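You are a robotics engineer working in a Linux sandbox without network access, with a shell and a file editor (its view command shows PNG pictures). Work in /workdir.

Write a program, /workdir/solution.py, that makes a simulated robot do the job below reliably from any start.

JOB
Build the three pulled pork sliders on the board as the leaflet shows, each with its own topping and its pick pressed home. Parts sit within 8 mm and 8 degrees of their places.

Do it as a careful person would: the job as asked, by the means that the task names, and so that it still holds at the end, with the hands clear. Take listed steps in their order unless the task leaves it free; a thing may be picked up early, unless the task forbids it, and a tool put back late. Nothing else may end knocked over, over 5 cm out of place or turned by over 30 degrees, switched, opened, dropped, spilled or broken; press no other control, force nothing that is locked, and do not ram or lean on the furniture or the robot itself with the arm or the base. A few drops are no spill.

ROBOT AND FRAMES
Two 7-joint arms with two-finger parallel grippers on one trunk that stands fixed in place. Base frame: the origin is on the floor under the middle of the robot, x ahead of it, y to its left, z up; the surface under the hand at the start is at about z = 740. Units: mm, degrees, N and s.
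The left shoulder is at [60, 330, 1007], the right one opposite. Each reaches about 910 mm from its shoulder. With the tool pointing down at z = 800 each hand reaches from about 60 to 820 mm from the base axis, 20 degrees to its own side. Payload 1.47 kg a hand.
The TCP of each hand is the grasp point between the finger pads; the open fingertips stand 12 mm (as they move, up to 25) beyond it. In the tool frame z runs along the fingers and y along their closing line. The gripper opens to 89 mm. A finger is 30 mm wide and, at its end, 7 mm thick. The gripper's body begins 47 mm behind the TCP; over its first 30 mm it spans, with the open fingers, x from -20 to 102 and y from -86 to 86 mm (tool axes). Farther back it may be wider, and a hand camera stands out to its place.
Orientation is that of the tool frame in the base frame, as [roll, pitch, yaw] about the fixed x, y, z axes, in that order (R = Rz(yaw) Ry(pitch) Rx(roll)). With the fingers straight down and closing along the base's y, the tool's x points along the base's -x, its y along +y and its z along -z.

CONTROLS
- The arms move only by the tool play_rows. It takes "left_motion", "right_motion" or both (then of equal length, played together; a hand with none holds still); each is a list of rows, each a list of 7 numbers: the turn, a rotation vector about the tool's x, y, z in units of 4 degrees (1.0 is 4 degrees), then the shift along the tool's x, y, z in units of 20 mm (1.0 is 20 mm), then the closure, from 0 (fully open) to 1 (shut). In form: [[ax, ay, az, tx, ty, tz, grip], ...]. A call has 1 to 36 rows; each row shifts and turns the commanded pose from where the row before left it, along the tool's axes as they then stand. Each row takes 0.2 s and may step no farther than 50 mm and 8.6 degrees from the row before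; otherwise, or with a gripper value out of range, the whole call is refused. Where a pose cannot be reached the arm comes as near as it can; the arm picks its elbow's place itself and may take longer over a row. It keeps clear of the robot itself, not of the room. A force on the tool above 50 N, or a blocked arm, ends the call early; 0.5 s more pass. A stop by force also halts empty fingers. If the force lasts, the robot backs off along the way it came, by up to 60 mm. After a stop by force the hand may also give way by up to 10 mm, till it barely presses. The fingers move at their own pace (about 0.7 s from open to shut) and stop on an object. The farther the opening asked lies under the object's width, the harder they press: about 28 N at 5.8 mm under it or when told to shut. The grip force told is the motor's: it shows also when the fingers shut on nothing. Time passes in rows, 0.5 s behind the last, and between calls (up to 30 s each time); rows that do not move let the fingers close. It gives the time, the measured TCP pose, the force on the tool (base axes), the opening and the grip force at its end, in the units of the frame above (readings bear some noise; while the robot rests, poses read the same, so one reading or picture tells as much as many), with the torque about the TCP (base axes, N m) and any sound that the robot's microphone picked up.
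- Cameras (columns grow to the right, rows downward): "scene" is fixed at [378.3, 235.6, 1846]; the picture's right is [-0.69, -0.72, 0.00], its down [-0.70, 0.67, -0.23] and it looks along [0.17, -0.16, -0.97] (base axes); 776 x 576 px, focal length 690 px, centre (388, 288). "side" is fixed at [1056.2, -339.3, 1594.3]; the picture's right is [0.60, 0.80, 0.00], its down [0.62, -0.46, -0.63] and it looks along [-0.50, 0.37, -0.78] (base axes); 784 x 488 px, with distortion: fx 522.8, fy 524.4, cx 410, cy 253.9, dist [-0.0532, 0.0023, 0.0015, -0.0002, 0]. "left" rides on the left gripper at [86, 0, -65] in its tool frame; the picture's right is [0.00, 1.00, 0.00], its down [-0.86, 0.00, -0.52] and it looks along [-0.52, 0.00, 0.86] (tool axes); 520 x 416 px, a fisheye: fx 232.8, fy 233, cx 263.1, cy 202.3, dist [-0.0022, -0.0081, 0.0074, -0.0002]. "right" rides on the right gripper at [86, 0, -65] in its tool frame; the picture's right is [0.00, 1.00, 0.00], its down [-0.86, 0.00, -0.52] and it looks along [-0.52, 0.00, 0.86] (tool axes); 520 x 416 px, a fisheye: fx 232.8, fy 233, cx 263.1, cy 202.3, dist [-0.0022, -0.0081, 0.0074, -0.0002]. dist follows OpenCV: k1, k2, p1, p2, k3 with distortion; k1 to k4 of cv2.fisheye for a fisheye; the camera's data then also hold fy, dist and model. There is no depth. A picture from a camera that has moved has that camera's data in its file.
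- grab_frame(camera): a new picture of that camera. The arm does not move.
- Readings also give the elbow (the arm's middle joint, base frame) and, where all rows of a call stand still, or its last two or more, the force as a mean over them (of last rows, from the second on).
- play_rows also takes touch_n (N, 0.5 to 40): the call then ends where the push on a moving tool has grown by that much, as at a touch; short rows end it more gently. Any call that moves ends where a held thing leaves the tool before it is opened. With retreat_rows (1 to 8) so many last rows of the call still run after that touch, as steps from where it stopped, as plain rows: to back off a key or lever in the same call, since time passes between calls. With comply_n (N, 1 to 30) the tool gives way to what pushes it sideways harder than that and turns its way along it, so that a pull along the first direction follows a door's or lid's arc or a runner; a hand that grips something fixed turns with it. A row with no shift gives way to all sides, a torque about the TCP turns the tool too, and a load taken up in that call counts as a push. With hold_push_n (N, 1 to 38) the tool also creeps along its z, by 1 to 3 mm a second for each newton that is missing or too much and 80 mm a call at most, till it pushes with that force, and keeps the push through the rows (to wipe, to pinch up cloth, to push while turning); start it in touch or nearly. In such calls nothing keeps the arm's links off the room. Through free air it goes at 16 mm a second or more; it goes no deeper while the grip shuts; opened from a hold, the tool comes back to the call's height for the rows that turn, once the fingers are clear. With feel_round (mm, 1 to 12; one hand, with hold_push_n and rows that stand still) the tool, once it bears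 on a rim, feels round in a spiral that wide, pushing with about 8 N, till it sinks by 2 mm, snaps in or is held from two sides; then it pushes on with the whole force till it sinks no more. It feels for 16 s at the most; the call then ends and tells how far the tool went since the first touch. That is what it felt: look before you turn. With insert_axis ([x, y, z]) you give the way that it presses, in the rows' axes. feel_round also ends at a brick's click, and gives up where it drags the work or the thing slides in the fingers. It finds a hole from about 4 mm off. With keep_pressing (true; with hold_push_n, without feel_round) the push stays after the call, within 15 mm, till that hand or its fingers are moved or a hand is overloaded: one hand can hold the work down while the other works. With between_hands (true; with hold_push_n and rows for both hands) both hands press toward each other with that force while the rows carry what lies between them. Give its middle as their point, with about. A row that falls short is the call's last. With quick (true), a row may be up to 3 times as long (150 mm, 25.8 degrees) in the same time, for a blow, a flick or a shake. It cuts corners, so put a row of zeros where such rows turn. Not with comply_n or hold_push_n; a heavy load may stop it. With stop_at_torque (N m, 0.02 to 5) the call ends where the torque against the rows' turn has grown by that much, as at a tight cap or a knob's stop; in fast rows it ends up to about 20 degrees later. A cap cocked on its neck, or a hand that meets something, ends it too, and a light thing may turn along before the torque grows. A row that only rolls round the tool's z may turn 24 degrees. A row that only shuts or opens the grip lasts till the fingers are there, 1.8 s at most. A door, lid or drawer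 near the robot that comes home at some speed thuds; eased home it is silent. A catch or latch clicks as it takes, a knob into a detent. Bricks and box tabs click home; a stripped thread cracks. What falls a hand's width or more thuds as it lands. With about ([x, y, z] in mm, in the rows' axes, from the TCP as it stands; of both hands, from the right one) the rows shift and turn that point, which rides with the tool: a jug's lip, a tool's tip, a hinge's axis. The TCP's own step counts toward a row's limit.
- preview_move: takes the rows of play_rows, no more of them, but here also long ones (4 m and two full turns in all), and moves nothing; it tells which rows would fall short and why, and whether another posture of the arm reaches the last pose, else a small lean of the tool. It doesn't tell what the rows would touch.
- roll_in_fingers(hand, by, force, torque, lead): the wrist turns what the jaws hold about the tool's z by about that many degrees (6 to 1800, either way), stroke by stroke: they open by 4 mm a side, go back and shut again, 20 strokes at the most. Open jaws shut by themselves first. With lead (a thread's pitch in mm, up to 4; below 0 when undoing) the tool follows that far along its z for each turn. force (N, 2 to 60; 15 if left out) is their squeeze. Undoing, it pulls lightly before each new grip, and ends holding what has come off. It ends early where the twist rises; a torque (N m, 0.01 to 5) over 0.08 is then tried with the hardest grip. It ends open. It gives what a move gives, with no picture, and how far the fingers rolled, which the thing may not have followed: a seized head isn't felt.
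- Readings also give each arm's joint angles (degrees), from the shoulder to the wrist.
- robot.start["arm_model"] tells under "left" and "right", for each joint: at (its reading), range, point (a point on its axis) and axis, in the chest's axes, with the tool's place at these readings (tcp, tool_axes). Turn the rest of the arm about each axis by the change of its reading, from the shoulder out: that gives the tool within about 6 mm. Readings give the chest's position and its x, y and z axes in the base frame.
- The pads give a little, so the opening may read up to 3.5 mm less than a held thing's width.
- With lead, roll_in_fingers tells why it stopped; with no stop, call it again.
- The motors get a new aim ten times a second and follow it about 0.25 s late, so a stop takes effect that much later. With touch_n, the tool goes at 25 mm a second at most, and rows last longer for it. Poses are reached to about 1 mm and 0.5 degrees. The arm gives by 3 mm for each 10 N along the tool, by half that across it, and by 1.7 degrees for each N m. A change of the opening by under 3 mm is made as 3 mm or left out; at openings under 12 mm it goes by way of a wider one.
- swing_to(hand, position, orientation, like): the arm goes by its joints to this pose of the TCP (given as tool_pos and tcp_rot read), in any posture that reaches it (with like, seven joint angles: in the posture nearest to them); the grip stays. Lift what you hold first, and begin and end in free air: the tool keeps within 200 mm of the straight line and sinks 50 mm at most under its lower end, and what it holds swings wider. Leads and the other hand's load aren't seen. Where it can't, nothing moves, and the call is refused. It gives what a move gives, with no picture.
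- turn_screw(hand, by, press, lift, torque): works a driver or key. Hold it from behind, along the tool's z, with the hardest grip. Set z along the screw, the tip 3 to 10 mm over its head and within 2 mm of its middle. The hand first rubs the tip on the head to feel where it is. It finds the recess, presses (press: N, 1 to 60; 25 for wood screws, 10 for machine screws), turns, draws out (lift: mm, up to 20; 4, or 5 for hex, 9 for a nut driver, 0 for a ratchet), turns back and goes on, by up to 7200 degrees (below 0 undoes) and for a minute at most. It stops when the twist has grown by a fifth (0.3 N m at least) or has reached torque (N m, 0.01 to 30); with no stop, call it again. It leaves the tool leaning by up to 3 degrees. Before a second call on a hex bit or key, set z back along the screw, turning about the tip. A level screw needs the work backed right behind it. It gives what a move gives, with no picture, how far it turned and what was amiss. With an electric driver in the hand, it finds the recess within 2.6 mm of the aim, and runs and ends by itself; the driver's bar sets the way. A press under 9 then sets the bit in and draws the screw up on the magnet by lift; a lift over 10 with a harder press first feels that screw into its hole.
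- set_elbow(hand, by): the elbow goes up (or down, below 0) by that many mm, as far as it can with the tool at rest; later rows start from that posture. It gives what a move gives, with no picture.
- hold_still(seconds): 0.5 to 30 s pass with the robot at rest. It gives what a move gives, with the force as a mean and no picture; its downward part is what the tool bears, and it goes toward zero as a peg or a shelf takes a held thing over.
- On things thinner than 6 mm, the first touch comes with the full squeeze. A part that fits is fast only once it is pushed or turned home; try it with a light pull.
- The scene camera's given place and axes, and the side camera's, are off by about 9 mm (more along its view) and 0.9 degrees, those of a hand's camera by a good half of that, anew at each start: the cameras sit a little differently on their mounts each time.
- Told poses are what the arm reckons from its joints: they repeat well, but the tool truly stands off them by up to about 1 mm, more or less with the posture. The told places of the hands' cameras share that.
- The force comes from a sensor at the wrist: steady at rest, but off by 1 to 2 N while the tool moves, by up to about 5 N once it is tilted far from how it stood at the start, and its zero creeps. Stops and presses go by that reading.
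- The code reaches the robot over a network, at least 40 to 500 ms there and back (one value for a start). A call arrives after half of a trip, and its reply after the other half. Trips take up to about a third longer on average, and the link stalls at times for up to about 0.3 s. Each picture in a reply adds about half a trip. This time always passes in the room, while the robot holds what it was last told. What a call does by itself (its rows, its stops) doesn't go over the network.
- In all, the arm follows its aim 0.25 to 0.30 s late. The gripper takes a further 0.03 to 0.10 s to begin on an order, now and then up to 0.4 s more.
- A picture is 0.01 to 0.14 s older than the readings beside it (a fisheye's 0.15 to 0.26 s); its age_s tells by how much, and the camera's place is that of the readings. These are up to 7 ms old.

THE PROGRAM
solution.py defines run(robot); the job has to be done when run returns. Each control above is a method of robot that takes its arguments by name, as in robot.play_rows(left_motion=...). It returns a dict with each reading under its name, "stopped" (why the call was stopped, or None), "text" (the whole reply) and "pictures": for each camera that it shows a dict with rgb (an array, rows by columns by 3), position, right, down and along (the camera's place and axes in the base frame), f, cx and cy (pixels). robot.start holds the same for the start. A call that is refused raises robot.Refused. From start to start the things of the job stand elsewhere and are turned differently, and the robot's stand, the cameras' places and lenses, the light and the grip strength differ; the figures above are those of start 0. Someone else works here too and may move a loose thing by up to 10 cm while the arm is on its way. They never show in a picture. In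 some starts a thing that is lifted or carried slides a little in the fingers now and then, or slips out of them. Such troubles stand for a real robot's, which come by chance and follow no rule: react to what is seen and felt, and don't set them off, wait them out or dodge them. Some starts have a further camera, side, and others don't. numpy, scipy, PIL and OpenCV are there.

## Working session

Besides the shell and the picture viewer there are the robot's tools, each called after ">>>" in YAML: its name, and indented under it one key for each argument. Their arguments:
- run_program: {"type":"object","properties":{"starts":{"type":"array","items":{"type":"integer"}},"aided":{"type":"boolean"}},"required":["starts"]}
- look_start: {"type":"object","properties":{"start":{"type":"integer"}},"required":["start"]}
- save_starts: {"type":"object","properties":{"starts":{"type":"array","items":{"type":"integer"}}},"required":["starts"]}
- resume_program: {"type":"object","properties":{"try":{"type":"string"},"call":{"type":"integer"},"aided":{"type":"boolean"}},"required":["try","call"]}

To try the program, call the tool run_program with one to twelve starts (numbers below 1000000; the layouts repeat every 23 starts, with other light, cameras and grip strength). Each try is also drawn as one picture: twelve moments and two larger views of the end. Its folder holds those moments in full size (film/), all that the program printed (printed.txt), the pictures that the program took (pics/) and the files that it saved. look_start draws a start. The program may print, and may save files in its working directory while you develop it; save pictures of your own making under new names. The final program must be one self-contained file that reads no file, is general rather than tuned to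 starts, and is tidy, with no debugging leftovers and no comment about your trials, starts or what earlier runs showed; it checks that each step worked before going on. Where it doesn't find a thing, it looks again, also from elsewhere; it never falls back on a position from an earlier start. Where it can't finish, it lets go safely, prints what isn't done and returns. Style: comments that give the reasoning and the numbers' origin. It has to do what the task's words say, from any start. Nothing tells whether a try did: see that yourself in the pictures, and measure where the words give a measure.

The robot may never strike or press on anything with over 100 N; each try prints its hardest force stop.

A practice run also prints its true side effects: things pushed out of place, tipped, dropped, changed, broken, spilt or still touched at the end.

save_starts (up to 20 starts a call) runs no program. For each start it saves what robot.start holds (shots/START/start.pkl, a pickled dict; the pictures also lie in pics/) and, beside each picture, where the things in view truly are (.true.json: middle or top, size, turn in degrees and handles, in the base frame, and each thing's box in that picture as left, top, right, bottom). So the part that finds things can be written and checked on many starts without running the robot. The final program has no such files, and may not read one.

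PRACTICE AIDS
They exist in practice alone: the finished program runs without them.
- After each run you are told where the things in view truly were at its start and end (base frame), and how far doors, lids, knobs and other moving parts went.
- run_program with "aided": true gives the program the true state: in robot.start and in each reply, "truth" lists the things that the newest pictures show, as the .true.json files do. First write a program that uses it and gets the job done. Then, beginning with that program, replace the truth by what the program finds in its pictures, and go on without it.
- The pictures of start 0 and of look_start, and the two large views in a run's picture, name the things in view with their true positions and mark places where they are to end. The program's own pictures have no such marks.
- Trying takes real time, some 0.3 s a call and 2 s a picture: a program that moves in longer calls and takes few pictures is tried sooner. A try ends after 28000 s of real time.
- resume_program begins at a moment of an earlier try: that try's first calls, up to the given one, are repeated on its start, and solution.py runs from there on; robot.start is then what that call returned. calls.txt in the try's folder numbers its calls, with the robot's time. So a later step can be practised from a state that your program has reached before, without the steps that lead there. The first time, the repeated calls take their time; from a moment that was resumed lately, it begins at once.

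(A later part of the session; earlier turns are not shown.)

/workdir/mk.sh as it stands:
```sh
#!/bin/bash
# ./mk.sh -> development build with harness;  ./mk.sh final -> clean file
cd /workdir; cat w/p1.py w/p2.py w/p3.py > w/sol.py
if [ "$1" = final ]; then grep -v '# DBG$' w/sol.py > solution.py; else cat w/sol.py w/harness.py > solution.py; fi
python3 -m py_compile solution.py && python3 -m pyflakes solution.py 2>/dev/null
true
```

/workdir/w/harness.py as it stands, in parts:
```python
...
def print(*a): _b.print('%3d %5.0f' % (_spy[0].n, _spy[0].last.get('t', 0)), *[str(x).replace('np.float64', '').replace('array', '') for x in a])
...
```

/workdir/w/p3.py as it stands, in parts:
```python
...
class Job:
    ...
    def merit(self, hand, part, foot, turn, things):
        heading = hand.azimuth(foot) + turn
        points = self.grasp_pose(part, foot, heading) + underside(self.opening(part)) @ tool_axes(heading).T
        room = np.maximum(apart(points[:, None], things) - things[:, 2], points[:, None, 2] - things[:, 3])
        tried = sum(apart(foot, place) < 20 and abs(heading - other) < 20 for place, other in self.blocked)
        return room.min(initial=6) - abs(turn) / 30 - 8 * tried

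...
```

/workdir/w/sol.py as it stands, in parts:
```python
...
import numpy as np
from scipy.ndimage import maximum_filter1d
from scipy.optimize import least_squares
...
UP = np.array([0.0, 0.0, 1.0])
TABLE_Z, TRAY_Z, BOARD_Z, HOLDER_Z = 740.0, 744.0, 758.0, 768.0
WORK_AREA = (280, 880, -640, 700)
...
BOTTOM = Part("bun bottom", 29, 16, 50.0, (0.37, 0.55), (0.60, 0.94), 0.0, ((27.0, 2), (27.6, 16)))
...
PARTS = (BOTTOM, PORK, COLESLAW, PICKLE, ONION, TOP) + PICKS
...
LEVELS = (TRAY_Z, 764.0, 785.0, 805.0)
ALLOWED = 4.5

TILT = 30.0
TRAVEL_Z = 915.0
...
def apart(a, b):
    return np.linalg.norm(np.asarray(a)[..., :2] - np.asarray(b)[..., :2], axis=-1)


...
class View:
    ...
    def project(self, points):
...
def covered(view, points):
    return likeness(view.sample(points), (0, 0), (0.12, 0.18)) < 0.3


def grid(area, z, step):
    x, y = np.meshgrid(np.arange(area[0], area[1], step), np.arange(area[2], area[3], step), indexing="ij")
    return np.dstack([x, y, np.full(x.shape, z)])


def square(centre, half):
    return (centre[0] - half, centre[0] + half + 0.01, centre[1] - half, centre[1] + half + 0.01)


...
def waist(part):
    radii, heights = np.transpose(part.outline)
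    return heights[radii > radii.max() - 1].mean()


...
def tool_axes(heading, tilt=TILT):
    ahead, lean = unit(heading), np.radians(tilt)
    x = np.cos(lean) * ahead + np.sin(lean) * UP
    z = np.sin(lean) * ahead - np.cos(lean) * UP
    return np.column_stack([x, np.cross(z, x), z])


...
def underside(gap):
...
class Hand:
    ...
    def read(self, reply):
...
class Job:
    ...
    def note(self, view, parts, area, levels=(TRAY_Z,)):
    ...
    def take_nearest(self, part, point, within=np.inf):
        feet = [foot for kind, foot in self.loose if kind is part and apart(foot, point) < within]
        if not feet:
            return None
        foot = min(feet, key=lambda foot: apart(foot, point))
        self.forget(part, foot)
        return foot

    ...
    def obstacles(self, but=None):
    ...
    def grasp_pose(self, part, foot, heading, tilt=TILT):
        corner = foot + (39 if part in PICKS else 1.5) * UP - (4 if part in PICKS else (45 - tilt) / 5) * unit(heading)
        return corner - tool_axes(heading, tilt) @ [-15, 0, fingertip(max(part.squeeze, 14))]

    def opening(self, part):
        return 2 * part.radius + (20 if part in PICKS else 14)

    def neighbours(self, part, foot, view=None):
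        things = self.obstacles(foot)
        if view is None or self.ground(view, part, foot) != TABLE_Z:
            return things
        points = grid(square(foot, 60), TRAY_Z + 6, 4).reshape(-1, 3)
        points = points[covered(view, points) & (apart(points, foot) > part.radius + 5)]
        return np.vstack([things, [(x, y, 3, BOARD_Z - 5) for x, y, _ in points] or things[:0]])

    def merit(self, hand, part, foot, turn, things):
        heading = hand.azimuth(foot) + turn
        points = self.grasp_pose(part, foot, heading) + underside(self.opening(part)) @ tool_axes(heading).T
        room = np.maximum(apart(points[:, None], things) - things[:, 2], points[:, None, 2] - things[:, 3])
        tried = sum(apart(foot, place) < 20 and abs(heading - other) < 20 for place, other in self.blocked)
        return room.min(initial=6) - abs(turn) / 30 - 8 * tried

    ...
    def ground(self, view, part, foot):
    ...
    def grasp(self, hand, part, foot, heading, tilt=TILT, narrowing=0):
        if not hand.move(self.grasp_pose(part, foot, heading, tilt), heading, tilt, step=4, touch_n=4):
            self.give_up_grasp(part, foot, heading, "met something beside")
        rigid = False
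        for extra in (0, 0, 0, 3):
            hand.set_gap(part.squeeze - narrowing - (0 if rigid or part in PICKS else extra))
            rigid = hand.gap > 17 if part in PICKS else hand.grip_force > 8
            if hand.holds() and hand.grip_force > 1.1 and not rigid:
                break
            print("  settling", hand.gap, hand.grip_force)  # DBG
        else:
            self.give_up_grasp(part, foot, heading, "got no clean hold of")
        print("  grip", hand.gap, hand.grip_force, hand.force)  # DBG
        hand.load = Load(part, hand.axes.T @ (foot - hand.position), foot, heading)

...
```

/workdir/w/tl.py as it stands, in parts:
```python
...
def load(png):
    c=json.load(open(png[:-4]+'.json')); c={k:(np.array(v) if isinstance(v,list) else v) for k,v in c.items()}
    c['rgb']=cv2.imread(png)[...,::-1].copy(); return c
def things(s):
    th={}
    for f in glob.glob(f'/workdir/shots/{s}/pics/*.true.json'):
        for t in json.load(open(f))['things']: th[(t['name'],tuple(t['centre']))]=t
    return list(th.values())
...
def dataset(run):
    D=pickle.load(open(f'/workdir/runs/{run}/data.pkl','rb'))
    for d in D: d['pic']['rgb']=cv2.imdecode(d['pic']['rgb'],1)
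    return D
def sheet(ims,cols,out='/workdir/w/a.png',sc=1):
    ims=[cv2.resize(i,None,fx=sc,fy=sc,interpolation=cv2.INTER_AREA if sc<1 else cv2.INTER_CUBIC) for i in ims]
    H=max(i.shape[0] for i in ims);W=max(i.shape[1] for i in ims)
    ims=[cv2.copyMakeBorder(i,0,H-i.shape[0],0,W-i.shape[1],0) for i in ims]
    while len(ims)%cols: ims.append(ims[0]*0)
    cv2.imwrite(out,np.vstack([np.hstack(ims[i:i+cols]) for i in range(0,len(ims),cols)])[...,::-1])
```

```bash
cd /workdir && sed -n 421,1000p w/p3.py
```

```text
    def recover(self, part):
        for _ in range(5):
            found = self.find_tumbled(part, self.strays[part])
            if found is None:
                return None
            hand, view, centre, axis = found
            foot = centre - waist(part) * UP
            level = self.ground(view, part, foot)
            resting = foot[2] < level + 4 or abs(centre[2] - (level + part.height - waist(part))) < 4
            if axis[2] < np.cos(np.radians(25 if resting else 12)):
                self.strays[part] = self.lay_flat(view, part, centre, axis)
                continue
            foot = at_height(foot, level) if resting else foot
            heading = self.choose_heading(hand, part, foot, view)
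            view = self.hover(hand, part, foot, heading)
            if face_up(view, part, foot):
                return foot
            if part is BOTTOM and find_hole(view, foot) is not None:
                self.loose.append((TOP, foot))
            else:
                self.strays[part] = self.turn_over(hand, part, foot, heading)
        raise Trouble("the %s does not come to lie face up" % part.name)

    def seat(self, part, index):
        hand = self.fetch(part, self.site(index))
        view = self.present(hand, index)
        reckoned = hand.position + hand.axes @ hand.load.held
        fix = measure(view, part, reckoned, 9)
        print("  held", fix and ((fix.foot - reckoned) @ tool_axes(hand.heading, 0), round(fix.swell, 1), round(fix.support, 2)), hand.gap, hand.grip_force)  # DBG
        if fix and fix.support > 0.7 and apart(fix.foot, reckoned) > 3:
            hand.load = hand.load._replace(held=hand.axes.T @ (fix.foot - hand.position))
        self.lower(hand, self.site(index))
        self.stacks[index].append(part)
        self.inspect(hand, index)

    def pin(self, part, index):
        hand = self.fetch(part, self.site(index))
        self.check_load(hand, hand.move(hand.position + 26 * UP, step=6))
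        view = self.present(hand, index)
        bun = self.see_layer(view, index, -1, 8)
        hole = bun and find_hole(view, bun.foot)
        if hole is None:
            raise Trouble("the bun's hole is not seen")
        held, heading = hand.load.held * [1, 0, 1], hand.heading
        for ahead, aside in ((0, 0), (3, 0), (-3, 0), (0, 3), (0, -3), (6, 0), (-6, 0)):
            target = hole + ahead * unit(heading) + aside * unit(heading + 90) - hand.axes @ held
            self.check_load(hand, hand.move(at_height(target, hand.position[2]), step=20))
            hand.move(target + 8 * UP, step=10)
            hand.move(target - 8 * UP, step=1, touch_n=2.5)
            print("  poke", hole.round(1), ahead, aside, (target - hand.position).round(1), hand.force)  # DBG
            if target[2] - hand.position[2] > 6:
                break
            hand.move(hand.position + 6 * UP)
        else:
            raise Trouble("the %s does not find the hole" % part.name)
        hand.heard, rest = "", hand.force[2]
        hand.move(target - (PICK_DEPTH - 3) * UP, step=2, touch_n=4)
        while not hand.heard and hand.force[2] - rest < 16 and target[2] - hand.position[2] < PICK_DEPTH + 10:
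            depth = hand.position[2]
            hand.play([*hand.steps([(at_height(target, depth - 1.5), hand.axes)]), STILL])
            if hand.position[2] > depth - 0.1 and hand.force[2] - rest < 2:
                break
        print("  pressed", hand.heard, hand.force, rest, (target - hand.position).round(1))  # DBG
        home = bool(hand.heard)
        self.release(hand)
        if not home:
            self.strays[part] = hole
            raise Trouble("the %s did not snap home" % part.name)
        self.stacks[index].append(part)
        self.inspect(hand, index)

    def put_back(self, hand):
        part, _, source, heading = hand.load
        self.strays[part] = source
        try:
            if source[2] > BOARD_Z - 5 and part not in PICKS:
                source = self.strays[part] = self.free_spot(hand, source)
                heading = hand.azimuth(source)
            self.carry(hand, source + 30 * UP, heading)
            self.lower(hand, source)
        except Trouble:
            if hand.holds():
                hand.move(hand.position - 200 * UP, step=4, touch_n=3)

    def let_go(self, hand):
        if hand.load and hand.holds():
            self.put_back(hand)
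        if hand.load:
            self.strays[hand.load.part] = hand.position + hand.axes @ hand.load.held
            self.release(hand)
        if hand.asked_gap < hand.gap + 5 and hand.position[2] < TRAVEL_Z - 10:
            hand.set_gap(min(hand.gap + 14, FULL_GAP))
        hand.rise(TRAVEL_Z)

    def missing(self):
        order = np.argsort(-ring_centres(self.board)[:, 0]) if self.board is not None else range(3)
        return [(parts[index], index) for layer, parts in enumerate(LAYERS + [PICKS])
                for index in order if len(self.stacks[index]) <= layer]

    def inspect_all(self):
        for index in range(3):
            self.inspect(self.take_hand(self.site(index)), index)

    def prepare(self):
        for hand in self.hands:
            heading = 25 * hand.outward
            hand.swing(hand.shoulder + 480 * unit(heading) + 1000 * UP, heading)
        self.find_board()

    def build(self):
        self.prepare()
        setbacks = []
        while True:
            step = next(iter(self.missing()), None)
            try:
                if step is None:
                    return self.inspect_all()
                (self.pin if step[0] in PICKS else self.seat)(*step)
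            except Trouble as trouble:
                print("Setback:", trouble)
                for hand in self.hands:
                    self.let_go(hand)
                setbacks.append(step)
                if setbacks.count(step) >= 7:
                    raise


def run(robot):
    job = Job(robot)
    try:
        job.build()
    except (Trouble, robot.Refused) as trouble:
        print("Stopped: %s." % trouble)
        print("Not done:", ", ".join("%s on slider %d" % (part.name, index + 1) for part, index in job.missing()) or "the last check")
    for hand in job.hands:
        try:
            job.let_go(hand)
            hand.park()
        except (Trouble, robot.Refused) as trouble:
            print("The %s hand is not parked: %s." % (hand.side, trouble))
```

```bash
cd /workdir && ls; ls tries 2>/dev/null | tail -8; cat ev.sh sl.sh w/show.py
```

```text
__pycache__
ev.sh
gr.sh
mk.sh
pics
runs
shots
sl.sh
slipmk.sh
solution.py
start0
w
#!/bin/bash
for d in runs/$1_*; do echo "== $d"; grep -v 'heard: snap' $d/printed.txt | grep -E '>>|!!|Setback|again|Stopped|Not done|doubt|Error|tilt ([3-9]|[1-9][0-9]+) ' | cut -c1-150 | head -${2:-14}; done
#!/bin/bash
for d in runs/$1*; do echo "== $d"; grep -v 'heard: snap' $d/printed.txt | awk '/INJECT/{k=1} /inspect/{k=0} k || /Setback|Stopped|Error|!!|doubt/' | grep -E '!!|INJECT|Setback|again|Stopped|doubt|Error|~ AT|tumbled|laying' | awk '/INJECT/{j=1} /slipped/ && j{j=0; next} {print}' | sed 's/ out of the fingers//; s/\.0//g' | tr -s ' ' | cut -c1-100 | awk '{ $2=""; print }' | head -${2:-200}; done
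import sys; sys.path.insert(0,'/workdir/w')
from tl import *
D=dataset(sys.argv[1]); idx=[int(a) for a in sys.argv[2:]]
for i in idx: print(i,D[i]['tag'],D[i]['n'])
sheet([D[i]['pic']['rgb'] for i in idx],min(len(idx),3 if len(idx)>4 else 2))
```

```bash
cd /workdir && ls runs | tail -8; head -60 runs/038_start35/printed.txt | cut -c1-170
```

```text
036_start30
037_start31
037_start32
037_start33
038_start32
038_start33
038_start34
038_start35
 17    31   calibrated 708 [0.14, 0.4] [7.55, 2.33, -4.11, 0.47, 0.02, -0.04, 557.32, 111.8, -155.75]
 32    55   calibrated 676 [0.09, 0.27] [3.84, -0.48, 1.63, -0.45, 0.09, -0.1, 557.87, 111.95, -155.65]
 39    65   found bun bottom [611.  306.5 740.9] on 744.0 miss 0.1 swell 0.6 support 1.00
 41    70   grip 51.6 2.9 [-0.5  0.4  1.8]
 41    70 INJECT bun bottom 2 8
 43    72   short [20.7 68.4 -5.6] ((71.70805687655972), (0.22253626582348104)) [ 13.3  22.9   4.7 127.8  70.8  -2.  -71.4]
 44    73 Setback: the bun bottom slipped out of the fingers
 49    78    ~ AT slider board [590.0, 65.0, 749.0] tilt 0 pic 15
 49    78    ~ AT bun bottom [609.0, 285.0, 752.0] tilt 0 pic 15
 57    90   tumbled [607.6 285.7 754.6] lean 4 towards -5 score 0.69
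 66   100   found bun bottom [608.2 285.3 740. ] on 744.0 miss 0.0 swell 0.7 support 1.00
 68   105   grip 52.8 7.1 [-0.2 -1.4  4.5]
 69   107   short [-1.3  2.  -3.3] ((4.060114371000193), (0.4790849450142349)) [ 24.   21.8   1.8 132.9  49.9  -6.8 -42.9]
 71   108    ~ AT bun bottom [556.0, 358.0, 752.0] tilt 0 pic 23
 71   108    ~ AT bun top [658.0, 387.0, 757.0] tilt 0 pic 23
 71   108    ~ AT bun bottom [583.0, 277.0, 752.0] tilt 0 pic 23
 71   108    ~ AT bun top [672.0, 307.0, 757.0] tilt 0 pic 23
 71   108    ~ held bun bottom [596.0, 166.0, 765.0] tilt 34 pic 23
 71   108    ~ AT bun top [699.0, 227.0, 757.0] tilt 0 pic 23
 71   108   site in doubt None
 74   111    ~ AT bun bottom [597.0, 176.0, 752.0] tilt 0 pic 24
 77   114 Setback: the bun bottom slipped out of the fingers
 88   126   tumbled [698.5 227.7 748.6] lean 8 towards -105 score 0.77
102   145   tumbled [671.3 307.8 747.3] lean 4 towards 176 score 0.79
116   165   tumbled [594.9 176.7 756.3] lean 5 towards 77 score 0.69
125   176   found bun bottom [595.4 176.5 740.3] on 744.0 miss 0.1 swell 0.8 support 0.96
127   181   grip 51.6 3.2 [-0.5  0.5  1.6]
129   182    ~ held bun bottom [613.0, 122.0, 777.0] tilt 0 pic 46
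129   182   below None
129   182   held (([0.2, 0.3, 0. ]), (-1.9), (0.94)) 51.3 2.4
136   191    ~ AT bun bottom [670.0, 100.0, 766.0] tilt 0 pic 47
136   191   inspect 0 bun bottom [-0.   0.6] swell -0.8 support 0.98
141   197   found bun bottom [581.7 277.3 739.7] on 744.0 miss 0.0 swell 0.6 support 1.00
143   201   grip 51.3 3.0 [-0.6  0.8  1.2]
145   204    ~ held bun bottom [536.0, 92.0, 778.0] tilt 0 pic 50
145   204   below None
145   204   held (([-0.6, -0.9,  0. ]), (-1.8), (0.92)) 51.3 2.5
154   216    ~ AT bun bottom [589.0, 65.0, 766.0] tilt 0 pic 51
154   216   inspect 1 bun bottom [-1.   2.2] swell -0.7 support 1.00
159   222   found bun bottom [554.9 358.2 739.2] on 744.0 miss 0.1 swell 0.5 support 1.00
161   226   grip 51.3 2.8 [ 0.2 -0.3  1.8]
161   226 INJECT bun bottom 4 15
163   230   short [ 81.8 172.9  -6. ] ((191.35873700548575), (23.1044112261255)) [  6.   15.2   8.6 148.   15.7 -13.6 -13.4]
164   230 Setback: the bun bottom slipped out of the fingers
169   236    ~ AT bun bottom [559.0, 293.0, 752.0] tilt 0 pic 54
177   245   tumbled [557.8 293.3 758.1] lean 9 towards -3 score 0.69
186   256   found bun bottom [557.5 293.7 737.9] on 744.0 miss 0.1 swell 0.7 support 0.94
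188   261   grip 51.3 2.6 [-0.2  0.5  2. ]
190   264    ~ held bun bottom [458.0, 62.0, 777.0] tilt 1 pic 62
190   264   below None
190   264   held (([0.3, 0.5, 0. ]), (-2.5), (0.81)) 50.7 3.1
197   272    ~ AT bun bottom [509.0, 28.0, 766.0] tilt 0 pic 63
197   272   inspect 2 bun bottom [-0.8  1.1] swell -0.8 support 1.00
198   276   short [ 1.8 -0.4  2.5] ((3.085157225114121), (0.5663251156421467)) [ 24.7 -22.7 -49.  140.5 -35.9  28.6  25.8]
204   284   found pulled pork [ 665.6 -149.4  741.6] on 744.0 miss 0.7 swell 0.0 support 0.96
206   288   grip 52.5 3.5 [ 0.  -0.3 -0.2]
208   291    ~ held pulled pork portion [619.0, 65.0, 795.0] tilt 0 pic 66
208   291   below (([-0.8,  0.3]), (-0.6), (0.96))
208   291   held (([0.8, 0.5, 0. ]), (-0.8), (0.83)) 52.5 3.5
215   299    ~ AT pulled pork portion [672.0, 100.0, 783.0] tilt 0 pic 67
```

```bash
cd /workdir && sed -n 40,78p runs/038_start35/calls.txt | cut -c1-220; ls runs/038_start35; cat w/slip.py; python3 w/show.py 038_start35 13 14 15 22 23 24
```

```text
40 68.1 s play_rows
41 69.5 s play_rows
42 70.9 s play_rows
43 72.1 s play_rows
44 73.1 s play_rows
45 74.3 s play_rows
46 75.5 s play_rows
47 77.2 s play_rows
48 78.4 s play_rows
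49 78.4 s grab_frame
50 85.0 s play_rows
51 85.0 s grab_frame
52 86.6 s play_rows
53 86.6 s grab_frame
54 88.1 s play_rows
55 88.2 s grab_frame
56 89.5 s play_rows
57 89.5 s grab_frame
58 93.2 s play_rows
59 94.6 s play_rows
60 94.7 s grab_frame
61 96.1 s play_rows
62 97.4 s play_rows
63 97.4 s grab_frame
64 99.1 s play_rows
65 100.5 s play_rows
66 100.6 s grab_frame
67 103.5 s play_rows
68 105.1 s play_rows
69 107.1 s play_rows
70 108.1 s play_rows
71 108.2 s grab_frame
72 109.7 s play_rows
73 110.7 s play_rows
74 110.8 s grab_frame
75 113.0 s play_rows
76 113.0 s grab_frame
77 114.2 s play_rows
78 115.4 s play_rows
calls.txt
data.pkl
film
film.png
pics
printed.txt
solution.py

# ---- development only: let parts fall on the way to the board
import random as _random
_rng = _random.Random(); _done = set(); _present = Job.present; _play = Hand.play; _arm = []
def _present2(self, hand, index):
    part = hand.load.part; key = (part.name, index)
    if not _done: _rng.seed(int(self.board[0] * 1000) + SEED); _done.add(0)
    if key not in _done and part in KINDS and _rng.random() < CHANCE: _arm.append(_rng.uniform(*SPAN))
    _done.add(key)
    return _present(self, hand, index)
def _play2(self, steps, **options):
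    if not _arm: return _play(self, steps, **options)
    steps = list(steps); cut = max(2, int(_arm.pop() * (len(steps) - 1)))
    rows = [[*map(float, s), 1 - (self.asked_gap + (14 if i >= cut else 0)) / FULL_GAP] for i, s in enumerate(steps[:cut + 2])]
    print('INJECT', self.load.part.name, cut, len(steps))
    self.read(self.robot.play_rows(**{self.side + '_motion': rows}))
    self.set_gap(self.asked_gap)
Job.present = _present2; Hand.play = _play2
13 ['look', 'look_down', 'sight', 'fetch'] 36
14 ['look', 'hover', 'sight', 'fetch'] 39
15 ['look', 'look_down', 'find_tumbled', 'recover'] 49
22 ['look', 'hover', 'sight', 'fetch'] 66
23 ['look', 'present', '_present2', 'seat'] 71
24 ['look', 'look_down', 'look_at_site', 'inspect'] 74
```

View /workdir/w/a.png

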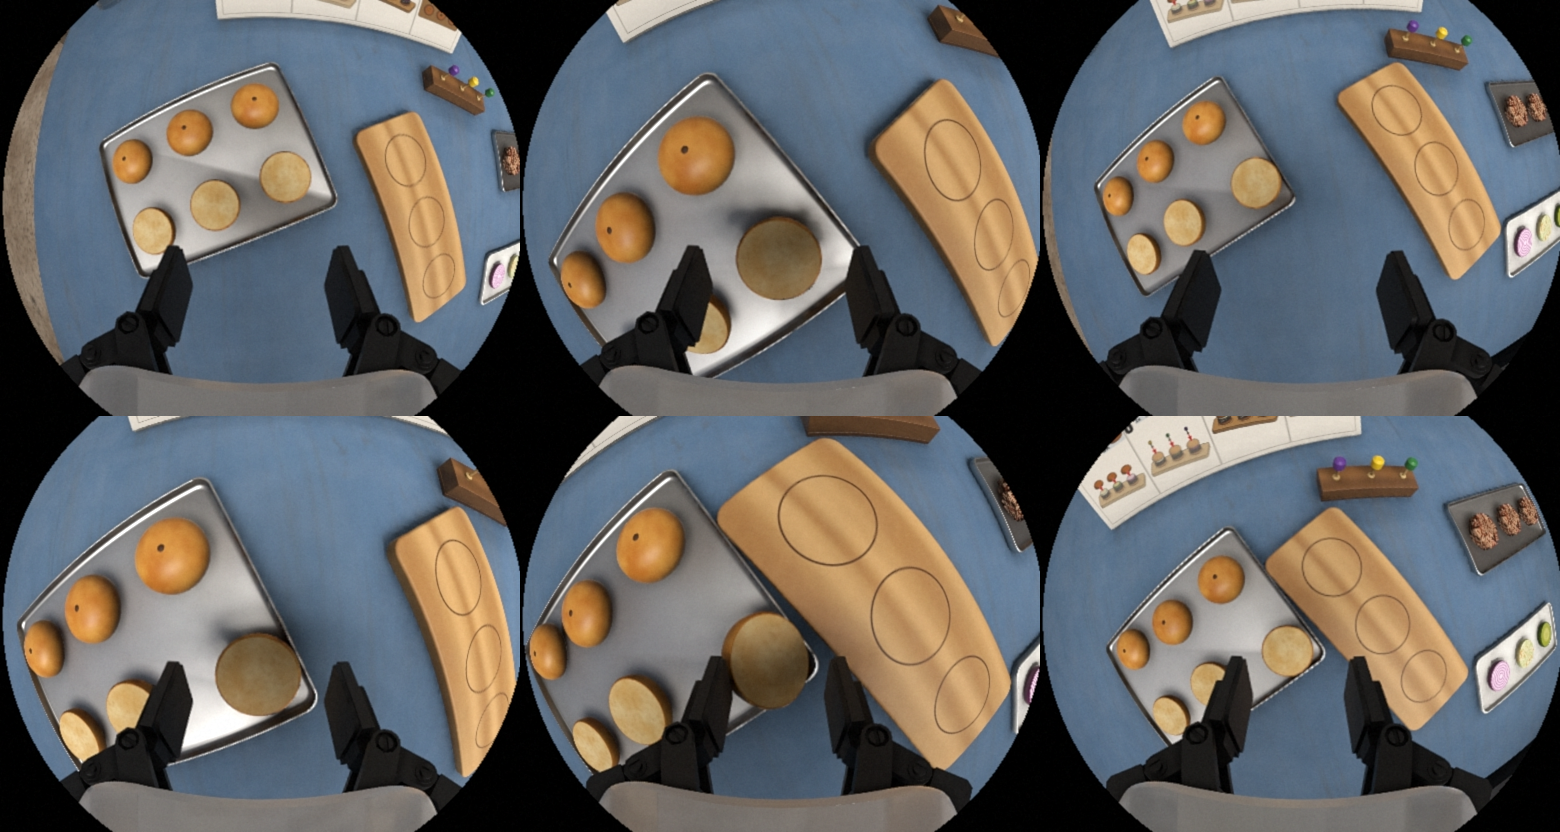

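```bash
cd /workdir && python3 - <<'E'
import json,glob
f=sorted(glob.glob('shots/0/pics/*scene*.true.json'))[0]
d=json.load(open(f))
for t in (d if isinstance(d,list) else d.get('things',d)):
    print({k:t[k] for k in t if k in('name','centre','size','turn','top')})
E
for d in runs/0[123]*; do grep -q INJECT $d/printed.txt && continue; grep -H -E 'slipped|left the tool' $d/printed.txt | head -2 | cut -c1-130; done | tail -50; cat gr.sh; cat w/tl.py
```

```text
{'name': 'slider board', 'centre': [504.0, 106.0, 749.0], 'size': [290.0, 116.0, 18.0]}
{'name': 'bun bottom', 'centre': [579.0, 522.0, 752.0], 'size': [58.0, 58.0, 16.0]}
{'name': 'pulled pork portion', 'centre': [728.0, -112.0, 753.0], 'size': [54.0, 54.0, 18.0]}
{'name': 'coleslaw portion', 'centre': [569.0, -245.0, 749.0], 'size': [50.0, 50.0, 10.0]}
{'name': 'bun top', 'centre': [670.0, 546.0, 757.0], 'size': [58.0, 58.0, 27.0]}
{'name': 'bun bottom', 'centre': [601.0, 440.0, 752.0], 'size': [58.0, 58.0, 16.0]}
{'name': 'pulled pork portion', 'centre': [735.0, -197.0, 753.0], 'size': [54.0, 54.0, 18.0]}
{'name': 'pickle slice', 'centre': [588.0, -321.0, 749.0], 'size': [48.0, 48.0, 10.0]}
{'name': 'bun top', 'centre': [692.0, 464.0, 757.0], 'size': [58.0, 58.0, 27.0]}
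{'name': 'bun bottom', 'centre': [623.0, 358.0, 752.0], 'size': [58.0, 58.0, 16.0]}
{'name': 'pulled pork portion', 'centre': [742.0, -282.0, 753.0], 'size': [54.0, 54.0, 18.0]}
{'name': 'onion slice', 'centre': [549.0, -169.0, 749.0], 'size': [50.0, 50.0, 10.0]}
{'name': 'bun top', 'centre': [714.0, 382.0, 757.0], 'size': [58.0, 58.0, 27.0]}
{'name': 'yellow pick', 'centre': [681.0, 136.0, 777.0], 'size': [14.0, 14.0, 60.0]}
{'name': 'green pick', 'centre': [657.0, 98.0, 777.0], 'size': [14.0, 14.0, 60.0]}
{'name': 'purple pick', 'centre': [706.0, 173.0, 777.0], 'size': [14.0, 14.0, 60.0]}
runs/012_start1/printed.txt:125   194    >> stopped in row 7 (right hand): the held thing left the tool; the commanded pose is now
runs/012_start3/printed.txt:141   216    >> stopped in row 8 (right hand): the held thing left the tool; the commanded pose is now
runs/012_start3/printed.txt:141   216 Setback: the pulled pork slipped out of the fingers
runs/013_start3/printed.txt:210   314    >> stopped in row 2 (left hand): the held thing left the tool; the commanded pose is now 
runs/013_start3/printed.txt:210   314 Setback: the bun top slipped out of the fingers
runs/013_start9/printed.txt:170   314    >> stopped in row 2 (right hand): the held thing left the tool; the commanded pose is now
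runs/015_start12/printed.txt: 93   142    >> stopped in row 8 (right hand): the held thing left the tool; the commanded  (50.7, 0.
runs/015_start12/printed.txt: 93   142 Setback: the pulled pork slipped out of the fingers
runs/015_start13/printed.txt:139   212    >> stopped in row 11 (right hand): the held thing left the tool; the commanded (45.6, 0.
runs/015_start13/printed.txt:139   212 Setback: the coleslaw slipped out of the fingers
runs/015_start14/printed.txt:173   270    >> stopped in row 2 (right hand): the held thing left the tool; the commanded  (48.0, 2.
runs/015_start14/printed.txt:209   326    >> stopped in row 2 (left hand): the held thing left the tool; the commanded p (53.0, 8.
runs/015_start15/printed.txt: 96   151    >> stopped in row 5 (right hand): the held thing left the tool; the commanded  (50.8, 0.
runs/015_start15/printed.txt: 96   151 Setback: the pulled pork slipped out of the fingers
runs/015_start16/printed.txt:234   381    >> stopped in row 2 (left hand): the held thing left the tool; the commanded p (51.1, 4.
runs/015_start19/printed.txt:181   276    >> stopped in row 2 (right hand): the held thing left the tool; the commanded  (47.6, 4.
runs/015_start19/printed.txt:231   359    >> stopped in row 2 (left hand): the held thing left the tool; the commanded p (53.2, 8.
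runs/015_start20/printed.txt:143   259    >> stopped in row 2 (right hand): the held thing left the tool; the commanded  (46.7, 2.
runs/015_start20/printed.txt:176   313    >> stopped in row 2 (right hand): the held thing left the tool; the commanded  (48.0, 2.
runs/015_start7/printed.txt:150   284    >> stopped in row 15 (right hand): the held thing left the tool; the commanded (45.6, 0.1
runs/015_start7/printed.txt:150   284 Setback: the coleslaw slipped out of the fingers
runs/015_start8/printed.txt:125   229    >> stopped in row 8 (right hand): the held thing left the tool; the commanded  (51.7, 0.0
runs/015_start8/printed.txt:125   229 Setback: the pulled pork slipped out of the fingers
runs/017_start12/printed.txt:190   281    >> stopped in row 15 (right hand): the held thing left the tool; the commanded (40.8, 0.
runs/020_start13/printed.txt:115   168    >> stopped in row 5 (right hand): the held thing left the tool; the commanded  (49.7, 0.
runs/020_start13/printed.txt:115   168 Setback: the pulled pork slipped out of the fingers
runs/020_start15/printed.txt:141   222    >> stopped in row 7 (right hand): the held thing left the tool; the commanded  (44.8, 0.
runs/020_start15/printed.txt:141   222 Setback: the coleslaw slipped out of the fingers
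runs/020_start7/printed.txt:141   272    >> stopped in row 9 (right hand): the held thing left the tool; the commanded  (45.3, 0.0
runs/020_start7/printed.txt:141   272 Setback: the coleslaw slipped out of the fingers
runs/021_start7/printed.txt:142   276    >> stopped in row 9 (right hand): the held thing left the tool; the commanded  (36.3, 0.1
runs/021_start7/printed.txt:142   276 Stopped because the pickle slipped out of the fingers.
runs/027_start12/printed.txt:185   286    >> stopped in row 3 (right hand): the held thing left the tool; the commanded  (44.7, 0.
runs/027_start12/printed.txt:185   286 Setback the coleslaw slipped out of the fingers
runs/028_start17/printed.txt:447   773    >> stopped in row 9 (right hand): the held thing left the tool; the commanded  (45.2, 0.
runs/028_start17/printed.txt:447   773 CASE FAILED the onion slipped out of the fingers
runs/030_start17/printed.txt:444   717 Setback the onion slipped out of the fingers
runs/030_start17/printed.txt:466   752    >> stopped in row 3 (left hand): the held thing left the tool; the commanded p (45.2, 0.
runs/031_start0/printed.txt: 58    93    >> stopped in row 2 (left hand): the held thing left the tool; the commanded p (47.2, 6.9
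runs/031_start0/printed.txt: 59    94    >> stopped in row 2 (left hand): the held thing left the tool; the commanded p (49.2, 9.7
runs/031_start7/printed.txt:181   340    >> stopped in row 6 (right hand): the held thing left the tool; the commanded  (45.6, 0.1
runs/031_start7/printed.txt:181   340 Setback: the onion slipped out of the fingers
runs/032_start0/printed.txt:46.5 1 96.5 49.2 0.3 [0.6, -0.8, 0.4] stopped in row 1 (left hand): the held thing left the tool; the 
runs/032_start0/printed.txt:46.5 5 112.9 47.6 3.4 [0.4, -0.5, -0.1] stopped in row 5 (left hand): the held thing left the tool; th
runs/035_start0/printed.txt: 85   136    >> stopped in row 2 (right hand): the held thing left the tool; the commanded  (52.0, 4.5
runs/035_start0/printed.txt:125   192    >> stopped in row 2 (right hand): the held thing left the tool; the commanded  (46.4, 2.4
runs/036_start23/printed.txt:155   278    >> stopped in row 2 (right hand): the held thing left the tool; the commanded  (42.1, 6.
runs/036_start29/printed.txt:162   247    >> stopped in row 1 (right hand): the held thing left the tool; the commanded  (40.2, 3.
runs/036_start30/printed.txt:125   235    >> stopped in row 2 (right hand): the held thing left the tool; the commanded  (52.1, 3.
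runs/036_start30/printed.txt:225   417    >> stopped in row 2 (left hand): the held thing left the tool; the commanded p (51.4, 3.
#!/bin/bash
cat $(for r in "$@"; do ls runs/${r}_*/printed.txt; done) | awk '/ found /{n=$4" "($5~/^\[/?"":$5)} / grip /{a[n]=a[n]" "$4"/"$5} END{for(k in a)print k":"a[k]}' | grep -v 'pick '
import json,glob,pickle,numpy as np,cv2
np.set_printoptions(precision=1,suppress=True,linewidth=200)
def load(png):
    c=json.load(open(png[:-4]+'.json')); c={k:(np.array(v) if isinstance(v,list) else v) for k,v in c.items()}
    c['rgb']=cv2.imread(png)[...,::-1].copy(); return c
def things(s):
    th={}
    for f in glob.glob(f'/workdir/shots/{s}/pics/*.true.json'):
        for t in json.load(open(f))['things']: th[(t['name'],tuple(t['centre']))]=t
    return list(th.values())
def project(c,P):
    d=np.asarray(P,float)-c['position']; x,y,z=d@c['right'],d@c['down'],d@c['along']
    if c.get('model')=='fisheye':
        r=np.hypot(x,y)+1e-9; th=np.arctan2(r,z); k=c['dist']; t2=th*th
        s=th*(1+t2*(k[0]+t2*(k[1]+t2*(k[2]+t2*k[3]))))/r
    else: s=1/z
    return np.stack([c['cx']+c['f']*x*s,c['cy']+c.get('fy',c['f'])*y*s],-1)
def rect(c,centre,z,half=(160,160),res=1.,yaw=0):
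    a=np.arange(-half[0],half[0],res); b=np.arange(-half[1],half[1],res)
    A,B=np.meshgrid(a,-b); t=np.radians(yaw)
    P=np.stack([centre[0]+A*np.cos(t)-B*np.sin(t),centre[1]+A*np.sin(t)+B*np.cos(t),A*0+z],-1)
    return cv2.remap(c['rgb'],project(c,P).astype(np.float32),None,cv2.INTER_CUBIC)
def dataset(run):
    D=pickle.load(open(f'/workdir/runs/{run}/data.pkl','rb'))
    for d in D: d['pic']['rgb']=cv2.imdecode(d['pic']['rgb'],1)
    return D
def sheet(ims,cols,out='/workdir/w/a.png',sc=1):
    ims=[cv2.resize(i,None,fx=sc,fy=sc,interpolation=cv2.INTER_AREA if sc<1 else cv2.INTER_CUBIC) for i in ims]
    H=max(i.shape[0] for i in ims);W=max(i.shape[1] for i in ims)
    ims=[cv2.copyMakeBorder(i,0,H-i.shape[0],0,W-i.shape[1],0) for i in ims]
    while len(ims)%cols: ims.append(ims[0]*0)
    cv2.imwrite(out,np.vstack([np.hstack(ims[i:i+cols]) for i in range(0,len(ims),cols)])[...,::-1])
```

```bash
cd /workdir && ./mk.sh && cat > w/rim.py <<'E'
import sys; sys.path.insert(0,'/workdir/w')
from tl import *
import sol
from sol import *
ims=[]
for run,idxs in (('038_start35',[21]),('036_start23',None),('036_start26',None)):
    D=dataset(run)
    if idxs is None: idxs=[i for i,d in enumerate(D) if d['tag'][:3]==['look','look_down','sight']][3:9:2]+[i for i,d in enumerate(D) if d['tag'][:3]==['look','look_down','sight']][8:9]
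    for i in idxs:
        d=D[i]; v=View(d['pic'],d['mount'])
        t=min([t for t in d['truth'] if 'board' not in t['name']],key=lambda t:apart(t['centre'],v.position+20*v.axes[1]*-1))
        foot=np.array(t['centre'])
        P=grid(square(foot,70),752,0.5)
        im=cv2.remap(d['pic']['rgb'],v.project(P).astype(np.float32),None,cv2.INTER_CUBIC)
        Q=grid(square(foot,70),750,4); c=covered(v,Q)
        rim=c&~cv2.erode(c.astype(np.uint8),np.ones((3,3),np.uint8)).astype(bool)
        for a,b in zip(*np.nonzero(rim)): cv2.circle(im,(int(b*8),int(a*8)),2,(255,0,0),-1)
        ims.append(im); print(run,i,t['name'])
sheet(ims,5)
E
python3 w/rim.py
```

```text
038_start35 21 bun bottom
036_start23 25 pulled pork portion
036_start23 33 pulled pork portion
036_start23 41 pickle slice
036_start23 45 onion slice
036_start26 25 pulled pork portion
036_start26 33 pulled pork portion
036_start26 41 pickle slice
036_start26 45 coleslaw portion
```

View /workdir/w/a.png

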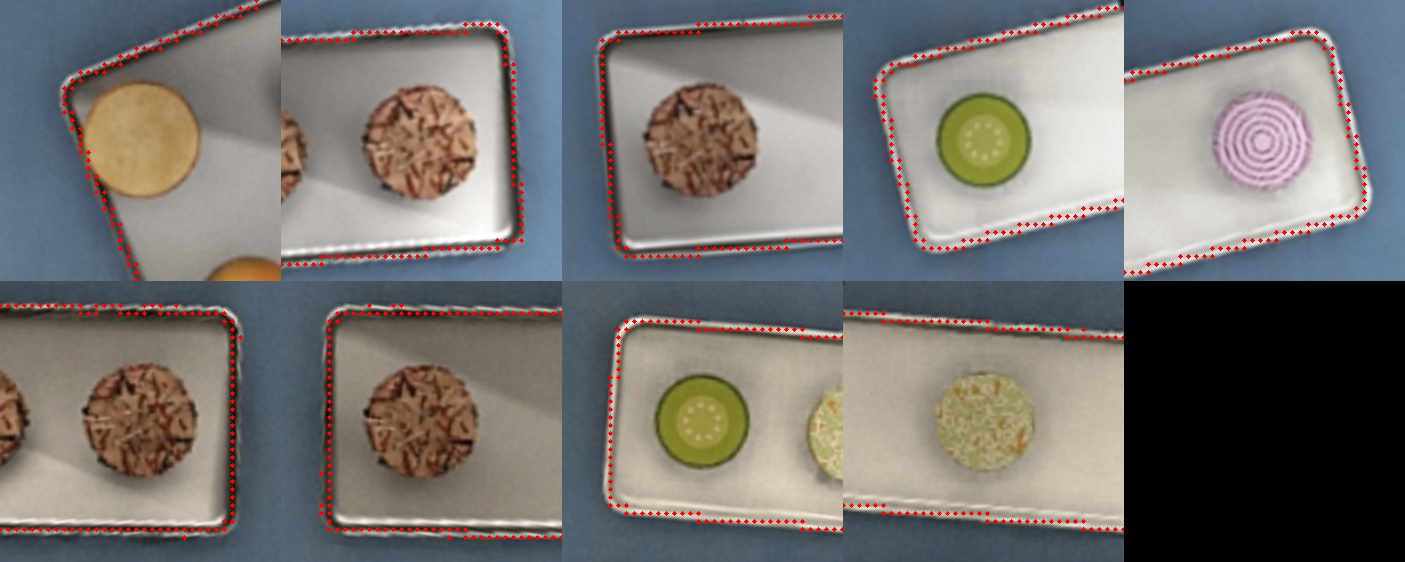

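```bash
cd /workdir && cat runs/03[678]_*/printed.txt | awk '/ found /{n=$4" "($5~/^\[/?"":$5)} / laying|tumbled/{n="x"} / grip /{print n"|"$4"|"$5}' | python3 -c "
import sys,collections,numpy as np
a=collections.defaultdict(list)
for l in sys.stdin:
    n,g,f=l.strip().split('|'); a[n].append((float(g),float(f)))
for n,v in a.items():
    v=np.array(v); print(n,len(v),np.percentile(v[:,0],[0,10,50,90,100]).round(1),np.sort(v[:,1])[[0,len(v)//2,-4,-3,-2,-1]])
"; grep -h 'tumbled' runs/038*/printed.txt | sed 's/.*tumbled//' | tr -s ' ' | awk '{printf "%s;", $0}' | cut -c1-3000
```

```text
bun bottom 55 [50.4 51.  51.2 51.6 52.8] [2.2 2.8 3.5 3.8 3.8 7.1]
pulled pork 51 [51.9 52.  52.4 52.8 52.9] [2.4 4.1 5.1 5.3 5.5 5.6]
coleslaw  16 [47.1 47.2 47.6 47.7 47.7] [3.3 4.1 4.6 4.7 5.  5.5]
pickle  17 [40.2 40.3 41.1 41.4 41.4] [2.4 2.7 3.2 3.2 3.3 3.6]
onion  16 [47.3 47.6 47.7 48.  48.1] [2.8 3.8 4.5 4.7 4.9 5.1]
bun top 50 [49.1 50.3 50.7 51.3 51.6] [1.4 2.8 3.2 3.3 3.4 4.1]
yellow pick 12 [13.6 13.7 14.  14.1 14.1] [21.7 28.2 28.2 28.2 28.3 28.3]
green pick 12 [13.7 14.  14.  14.1 14.1] [22.2 27.9 28.  28.1 28.1 28.1]
purple pick 12 [13.5 13.6 14.  14.  14.1] [22.  28.  28.1 28.1 28.1 28.5]
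x 103 [47.1 48.9 50.9 51.7 53.7] [0.  2.6 6.  6.7 6.7 7. ]
 [582.9 181.4 754.1] lean 10 towards -28 score 0.76; [608. 191.5 758.5] lean 19 towards -98 score 0.75; [427.1 22.9 753.6] lean 13 towards -69 score 0.75; [373.6 -72.4 751. ] lean 11 towards 116 score 0.75; [647.3 189.6 759.9] lean 25 towards -103 score 0.77; [427.3 -25.3 753.2] lean 17 towards 122 score 0.76; [442.9 90.3 753.1] lean 12 towards -36 score 0.76; [402.1 -54.2 752. ] lean 12 towards 11 score 0.76; [615.3 52.8 769.7] lean 29 towards -117 score 0.54; [504.6 20. 747.3] lean 3 towards 159 score 0.69; [659. 5.9 765.4] lean 4 towards 81 score 0.60; [ 741.8 -343. 754. ] lean 17 towards 68 score 0.64; [618.8 -11.4 780.6] lean 59 towards -145 score 0.64; [451.9 -2. 747.5] lean 11 towards 44 score 0.68; [600.7 -19.1 763.4] lean 9 towards 115 score 0.72; [ 536.6 -122.5 744.6] lean 4 towards -10 score 0.75; [459.5 5.1 747.9] lean 12 towards -6 score 0.70; [630.5 233.3 753.5] lean 16 towards 44 score 0.75; [426.2 -23.4 745.5] lean 9 towards 34 score 0.75; [602.5 188.3 761.6] lean 5 towards -120 score 0.72; [468.5 -68.1 746.3] lean 11 towards 87 score 0.78; [683. 210.1 754.9] lean 30 towards -9 score 0.74; [426.4 -23. 746.3] lean 11 towards 33 score 0.73; [510.3 271.4 758.6] lean 23 towards 165 score 0.69; [328.9 -68.1 753.4] lean 11 towards -9 score 0.75; [513.1 129.3 761.2] lean 42 towards 134 score 0.70; [328.7 -67.9 753.3] lean 13 towards -85 score 0.73; [491.9 601.6 753.1] lean 12 towards 20 score 0.76; [ 692.1 -157.8 760.6] lean 19 towards -78 score 0.65; [373.2 71.1 748.4] lean 5 towards 48 score 0.68; [ 627.4 -111.3 747.8] lean 3 towards 13 score 0.68; [450.3 -81.2 765.5] lean 86 towards 46 score 0.60; [368.9 68.8 748.3] lean 5 towards 85 score 0.69; [570.9 12.4 781.2] lean 64 towards -73 score 0.66; [325.4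 -61.8 745.6] lean 6 towards -26 score 0.64; [ 561.4 -263.5 754.2] lean 10 towards -156 score 0.32; [ 486.5 -144.4 753.2] lean 20 towards 123 score 0.69; [329.4 -66.5 749.5] lean 16 towards 18 score 0.66; [344.9 94.1 745.5] lean 2 towards -8 score 0.68; [580.1 246.7 755.6] lean 20 towards 63 score 0.76; [344.9 -94.3 744.9] lean 8 towards -7 score 0.76; [585. 244.5 755. ] lean 22 towards 83 score 0.76; [344.8 -92. 745.6] lean 10 towards -91 score 0.76; [587.1 312. 760.1] lean 17 towards 88 score 0.72; [496.5 598.7 750. ] lean 2 towards -19 score 0.76; [610.7 316.8 766.3] lean 54 towards -168 score 0.68; [494.8 601.5 751.5] lean 10 towards 97 score 0.76; [666. -85.4 747.8] lean 4 towards 51 score 0.67; [ 656.3 -153.7 758.6] lean 14 towards -54 score 0.58; [ 540.6 -501.4 748.8] lean 6 towards -65 score 0.68; [ 529.9 -227.5 750.3] lean 16 towards -103 score 0.58; [ 530.9 -108.3 745.5] lean 6 towards 109 score 0.80; [ 490.9 -163.7 754. ] lean 13 towards -71 score 0.62; [346.8 -93.7 749.3] lean 15 towards -26 score 0.71; [467.9 584.4 745.8] lean 7 towards -99 score 0.71; [565.7 133.2 757.9] lean 35 towards 125 score 0.73; [498.5 238.7 744.9] lean 8 towards -33 score 0.75; [611.8 217.2 744.9] lean 8 towards -43 score 0.74; [509.9 135.7 759.1] l
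```

```bash
cd /workdir && python3 - <<'E'
import re
p=open('w/p3.py').read()
old=p[p.index("        things = self.obstacles(foot)\n        if view is None or self.ground"):p.index("    def merit(")]
new='''        things = self.obstacles(foot)
        level = view and self.ground(view, part, foot)
        if level not in (TABLE_Z, TRAY_Z):
            return things
        points = grid(square(foot, 60), TRAY_Z + 6, 4)
        taken, clearance = covered(view, points), apart(points, foot) - part.radius
        if level == TRAY_Z:
            taken &= ~binary_erosion(taken, border_value=1) & (clearance > -3) & (clearance < 17)
        else:
            taken &= clearance > 5
        return np.vstack([things, *[(x, y, 3, RIM_Z) for x, y, _ in points[taken]]])

'''
p=p.replace(old,new)
p=p.replace('''        points = self.grasp_pose(part, foot, heading) + underside(self.opening(part)) @ tool_axes(heading).T
''','''        sweep = np.vstack([underside(self.opening(part)), underside(2 * part.radius)])
        points = self.grasp_pose(part, foot, heading) + sweep @ tool_axes(heading).T
''')
p=p.replace("hand.grip_force > 8","hand.grip_force > DENT_FORCE")
p=p.replace("resting = foot[2] < level + 4 or abs(centre[2] - (level + part.height - waist(part))) < 4","resting = foot[2] < level + 6 or abs(centre[2] - (level + part.height - waist(part))) < 4")
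open('w/p3.py','w').write(p)
p=open('w/p1.py').read()
p=p.replace("from scipy.ndimage import maximum_filter1d","from scipy.ndimage import binary_erosion, maximum_filter1d")
p=p.replace("TABLE_Z, TRAY_Z, BOARD_Z, HOLDER_Z = 740.0, 744.0, 758.0, 768.0","TABLE_Z, TRAY_Z, RIM_Z, BOARD_Z, HOLDER_Z = 740.0, 744.0, 753.0, 758.0, 768.0")
p=p.replace("ALLOWED = 4.5\n","ALLOWED = 4.5\nDENT_FORCE = 7.0\n")
open('w/p1.py','w').write(p)
E
./mk.sh; cat w/res.py; cat > w/rim2.py <<'E'
import sys; sys.path.insert(0,'/workdir/w')
from tl import *
from sol import *
class R: pass
D=dataset('038_start35'); d=D[21]; v=View(d['pic'],d['mount'])
r=R(); r.start=pickle.load(open('/workdir/shots/0/start.pkl','rb'))
j=Job(r); j.board=d['board']; j.note(v,PARTS,square((608,285),170)); foot=j.take_nearest(BOTTOM,(608,285),30)
th=j.neighbours(BOTTOM,foot,v); print(foot,len(th),j.ground(v,BOTTOM,foot))
print([(t,round(j.merit(j.hands[0],BOTTOM,foot,t,th),1)) for t in range(-75,76,15)])
E
python3 w/rim2.py
```

```text
# usage: res.py RUN CALL [extra.py]  -> solution.py that resumes with the job's state
import sys,pickle,base64,subprocess,numpy as np,os
run,call=sys.argv[1],int(sys.argv[2]); subprocess.run(['/workdir/mk.sh'])
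D=pickle.load(open(f'/workdir/runs/{run}/data.pkl','rb')); past=[d for d in D if d['n']<=call]
S=pickle.load(open(f"/workdir/shots/{run.split('start')[1]}/start.pkl",'rb'))
known={}
st=dict(board=past[-1]['board'].tolist(),stacks=past[-1]['stacks'],mounts=[[d['mount'] for d in D if d['cam']==c and d['mount'] is not None][-1].tolist() for c in ('left','right')],model=S['arm_model'],chest=S['chest position'],call=call)
open('/workdir/solution.py','a').write(f'''
import base64 as _64
_st = _pickle.loads(_64.b64decode({base64.b64encode(pickle.dumps(st))!r}))
def _extra(self): pass
def _prepare(self):
    self.robot.start = dict(self.robot.start, arm_model=_st['model']); self.robot.start['chest position'] = _st['chest']; _spy[0].n = _st['call']
    self.board = np.array(_st['board']); self.stacks = [[next(p for p in PARTS if p.name == n) for n in s] for s in _st['stacks']]
    for h, m in zip(self.hands, _st['mounts']):
        h.mount = np.array(m); h.asked_gap = h.gap - (1.5 if h.holds() else 0); h.parked = h.position[2] > 970
    self.note(View(self.robot.grab_frame(camera="scene")["pictures"]["scene"]), PARTS, WORK_AREA)
    _extra(self)
Job.prepare = _prepare
'''+(open(sys.argv[3]).read() if len(sys.argv)>3 else ''))
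[607.9 285.2 744. ] 32 744.0
[(-75, np.float64(-3.7)), (-60, np.float64(-3.1)), (-45, np.float64(-4.1)), (-30, np.float64(-0.9)), (-15, np.float64(-2.1)), (0, np.float64(-2.4)), (15, np.float64(-0.2)), (30, np.float64(-2.8)), (45, np.float64(-4.0)), (60, np.float64(-2.3)), (75, np.float64(-2.7))]
```

```bash
cd /workdir && python3 - <<'E'
p=open('w/p3.py').read()
p=p.replace("sweep = np.vstack([underside(self.opening(part)), underside(2 * part.radius)])","sweep = np.vstack([underside(gap) for gap in np.linspace(2 * part.radius, self.opening(part), 3)])")
p=p.replace('''        room = np.maximum(apart(points[:, None], things) - things[:, 2], points[:, None, 2] - things[:, 3])
''','''        room = np.maximum(apart(points[:, None], things) - things[:, 2], points[:, None, 2] - things[:, 3]).min(initial=6)
''')
p=p.replace("return room.min(initial=6) - abs(turn) / 30 - 8 * tried","return room + 2 * min(room - 2, 0) - abs(turn) / 30 - 12 * tried")
open('w/p3.py','w').write(p)
E
./mk.sh; python3 w/rim2.py; [ -f shots/35/start.pkl ] || echo "need start 35"
```

```text
[607.9 285.2 744. ] 32 744.0
[(-75, np.float64(-10.2)), (-60, np.float64(-9.2)), (-45, np.float64(-13.3)), (-30, np.float64(-4.6)), (-15, np.float64(-9.3)), (0, np.float64(-11.1)), (15, np.float64(-8.7)), (30, np.float64(-10.5)), (45, np.float64(-13.1)), (60, np.float64(-9.5)), (75, np.float64(-10.8))]
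need start 35
```

>>> save_starts:
  starts: [35]

```text
shots/35: start.pkl, pics/000_scene.true.json, pics/000_right.true.json, pics/000_left.true.json, pics/000_side.true.json
```

```bash
cd /workdir && python3 w/res.py 038_start35 60 && tail -12 solution.py | cut -c1-100
```

```text
import base64 as _64
_st = _pickle.loads(_64.b64decode(b'gASVpAcAAAAAAAB9lCiMBWJvYXJklF2UKEdAgW74aV2aNkdAW/0U3aZNS0fAY3Sp
def _extra(self): pass
def _prepare(self):
    self.robot.start = dict(self.robot.start, arm_model=_st['model']); self.robot.start['chest posit
    self.board = np.array(_st['board']); self.stacks = [[next(p for p in PARTS if p.name == n) for n
    for h, m in zip(self.hands, _st['mounts']):
        h.mount = np.array(m); h.asked_gap = h.gap - (1.5 if h.holds() else 0); h.parked = h.positio
    self.note(View(self.robot.grab_frame(camera="scene")["pictures"]["scene"]), PARTS, WORK_AREA)
    _extra(self)
Job.prepare = _prepare
```

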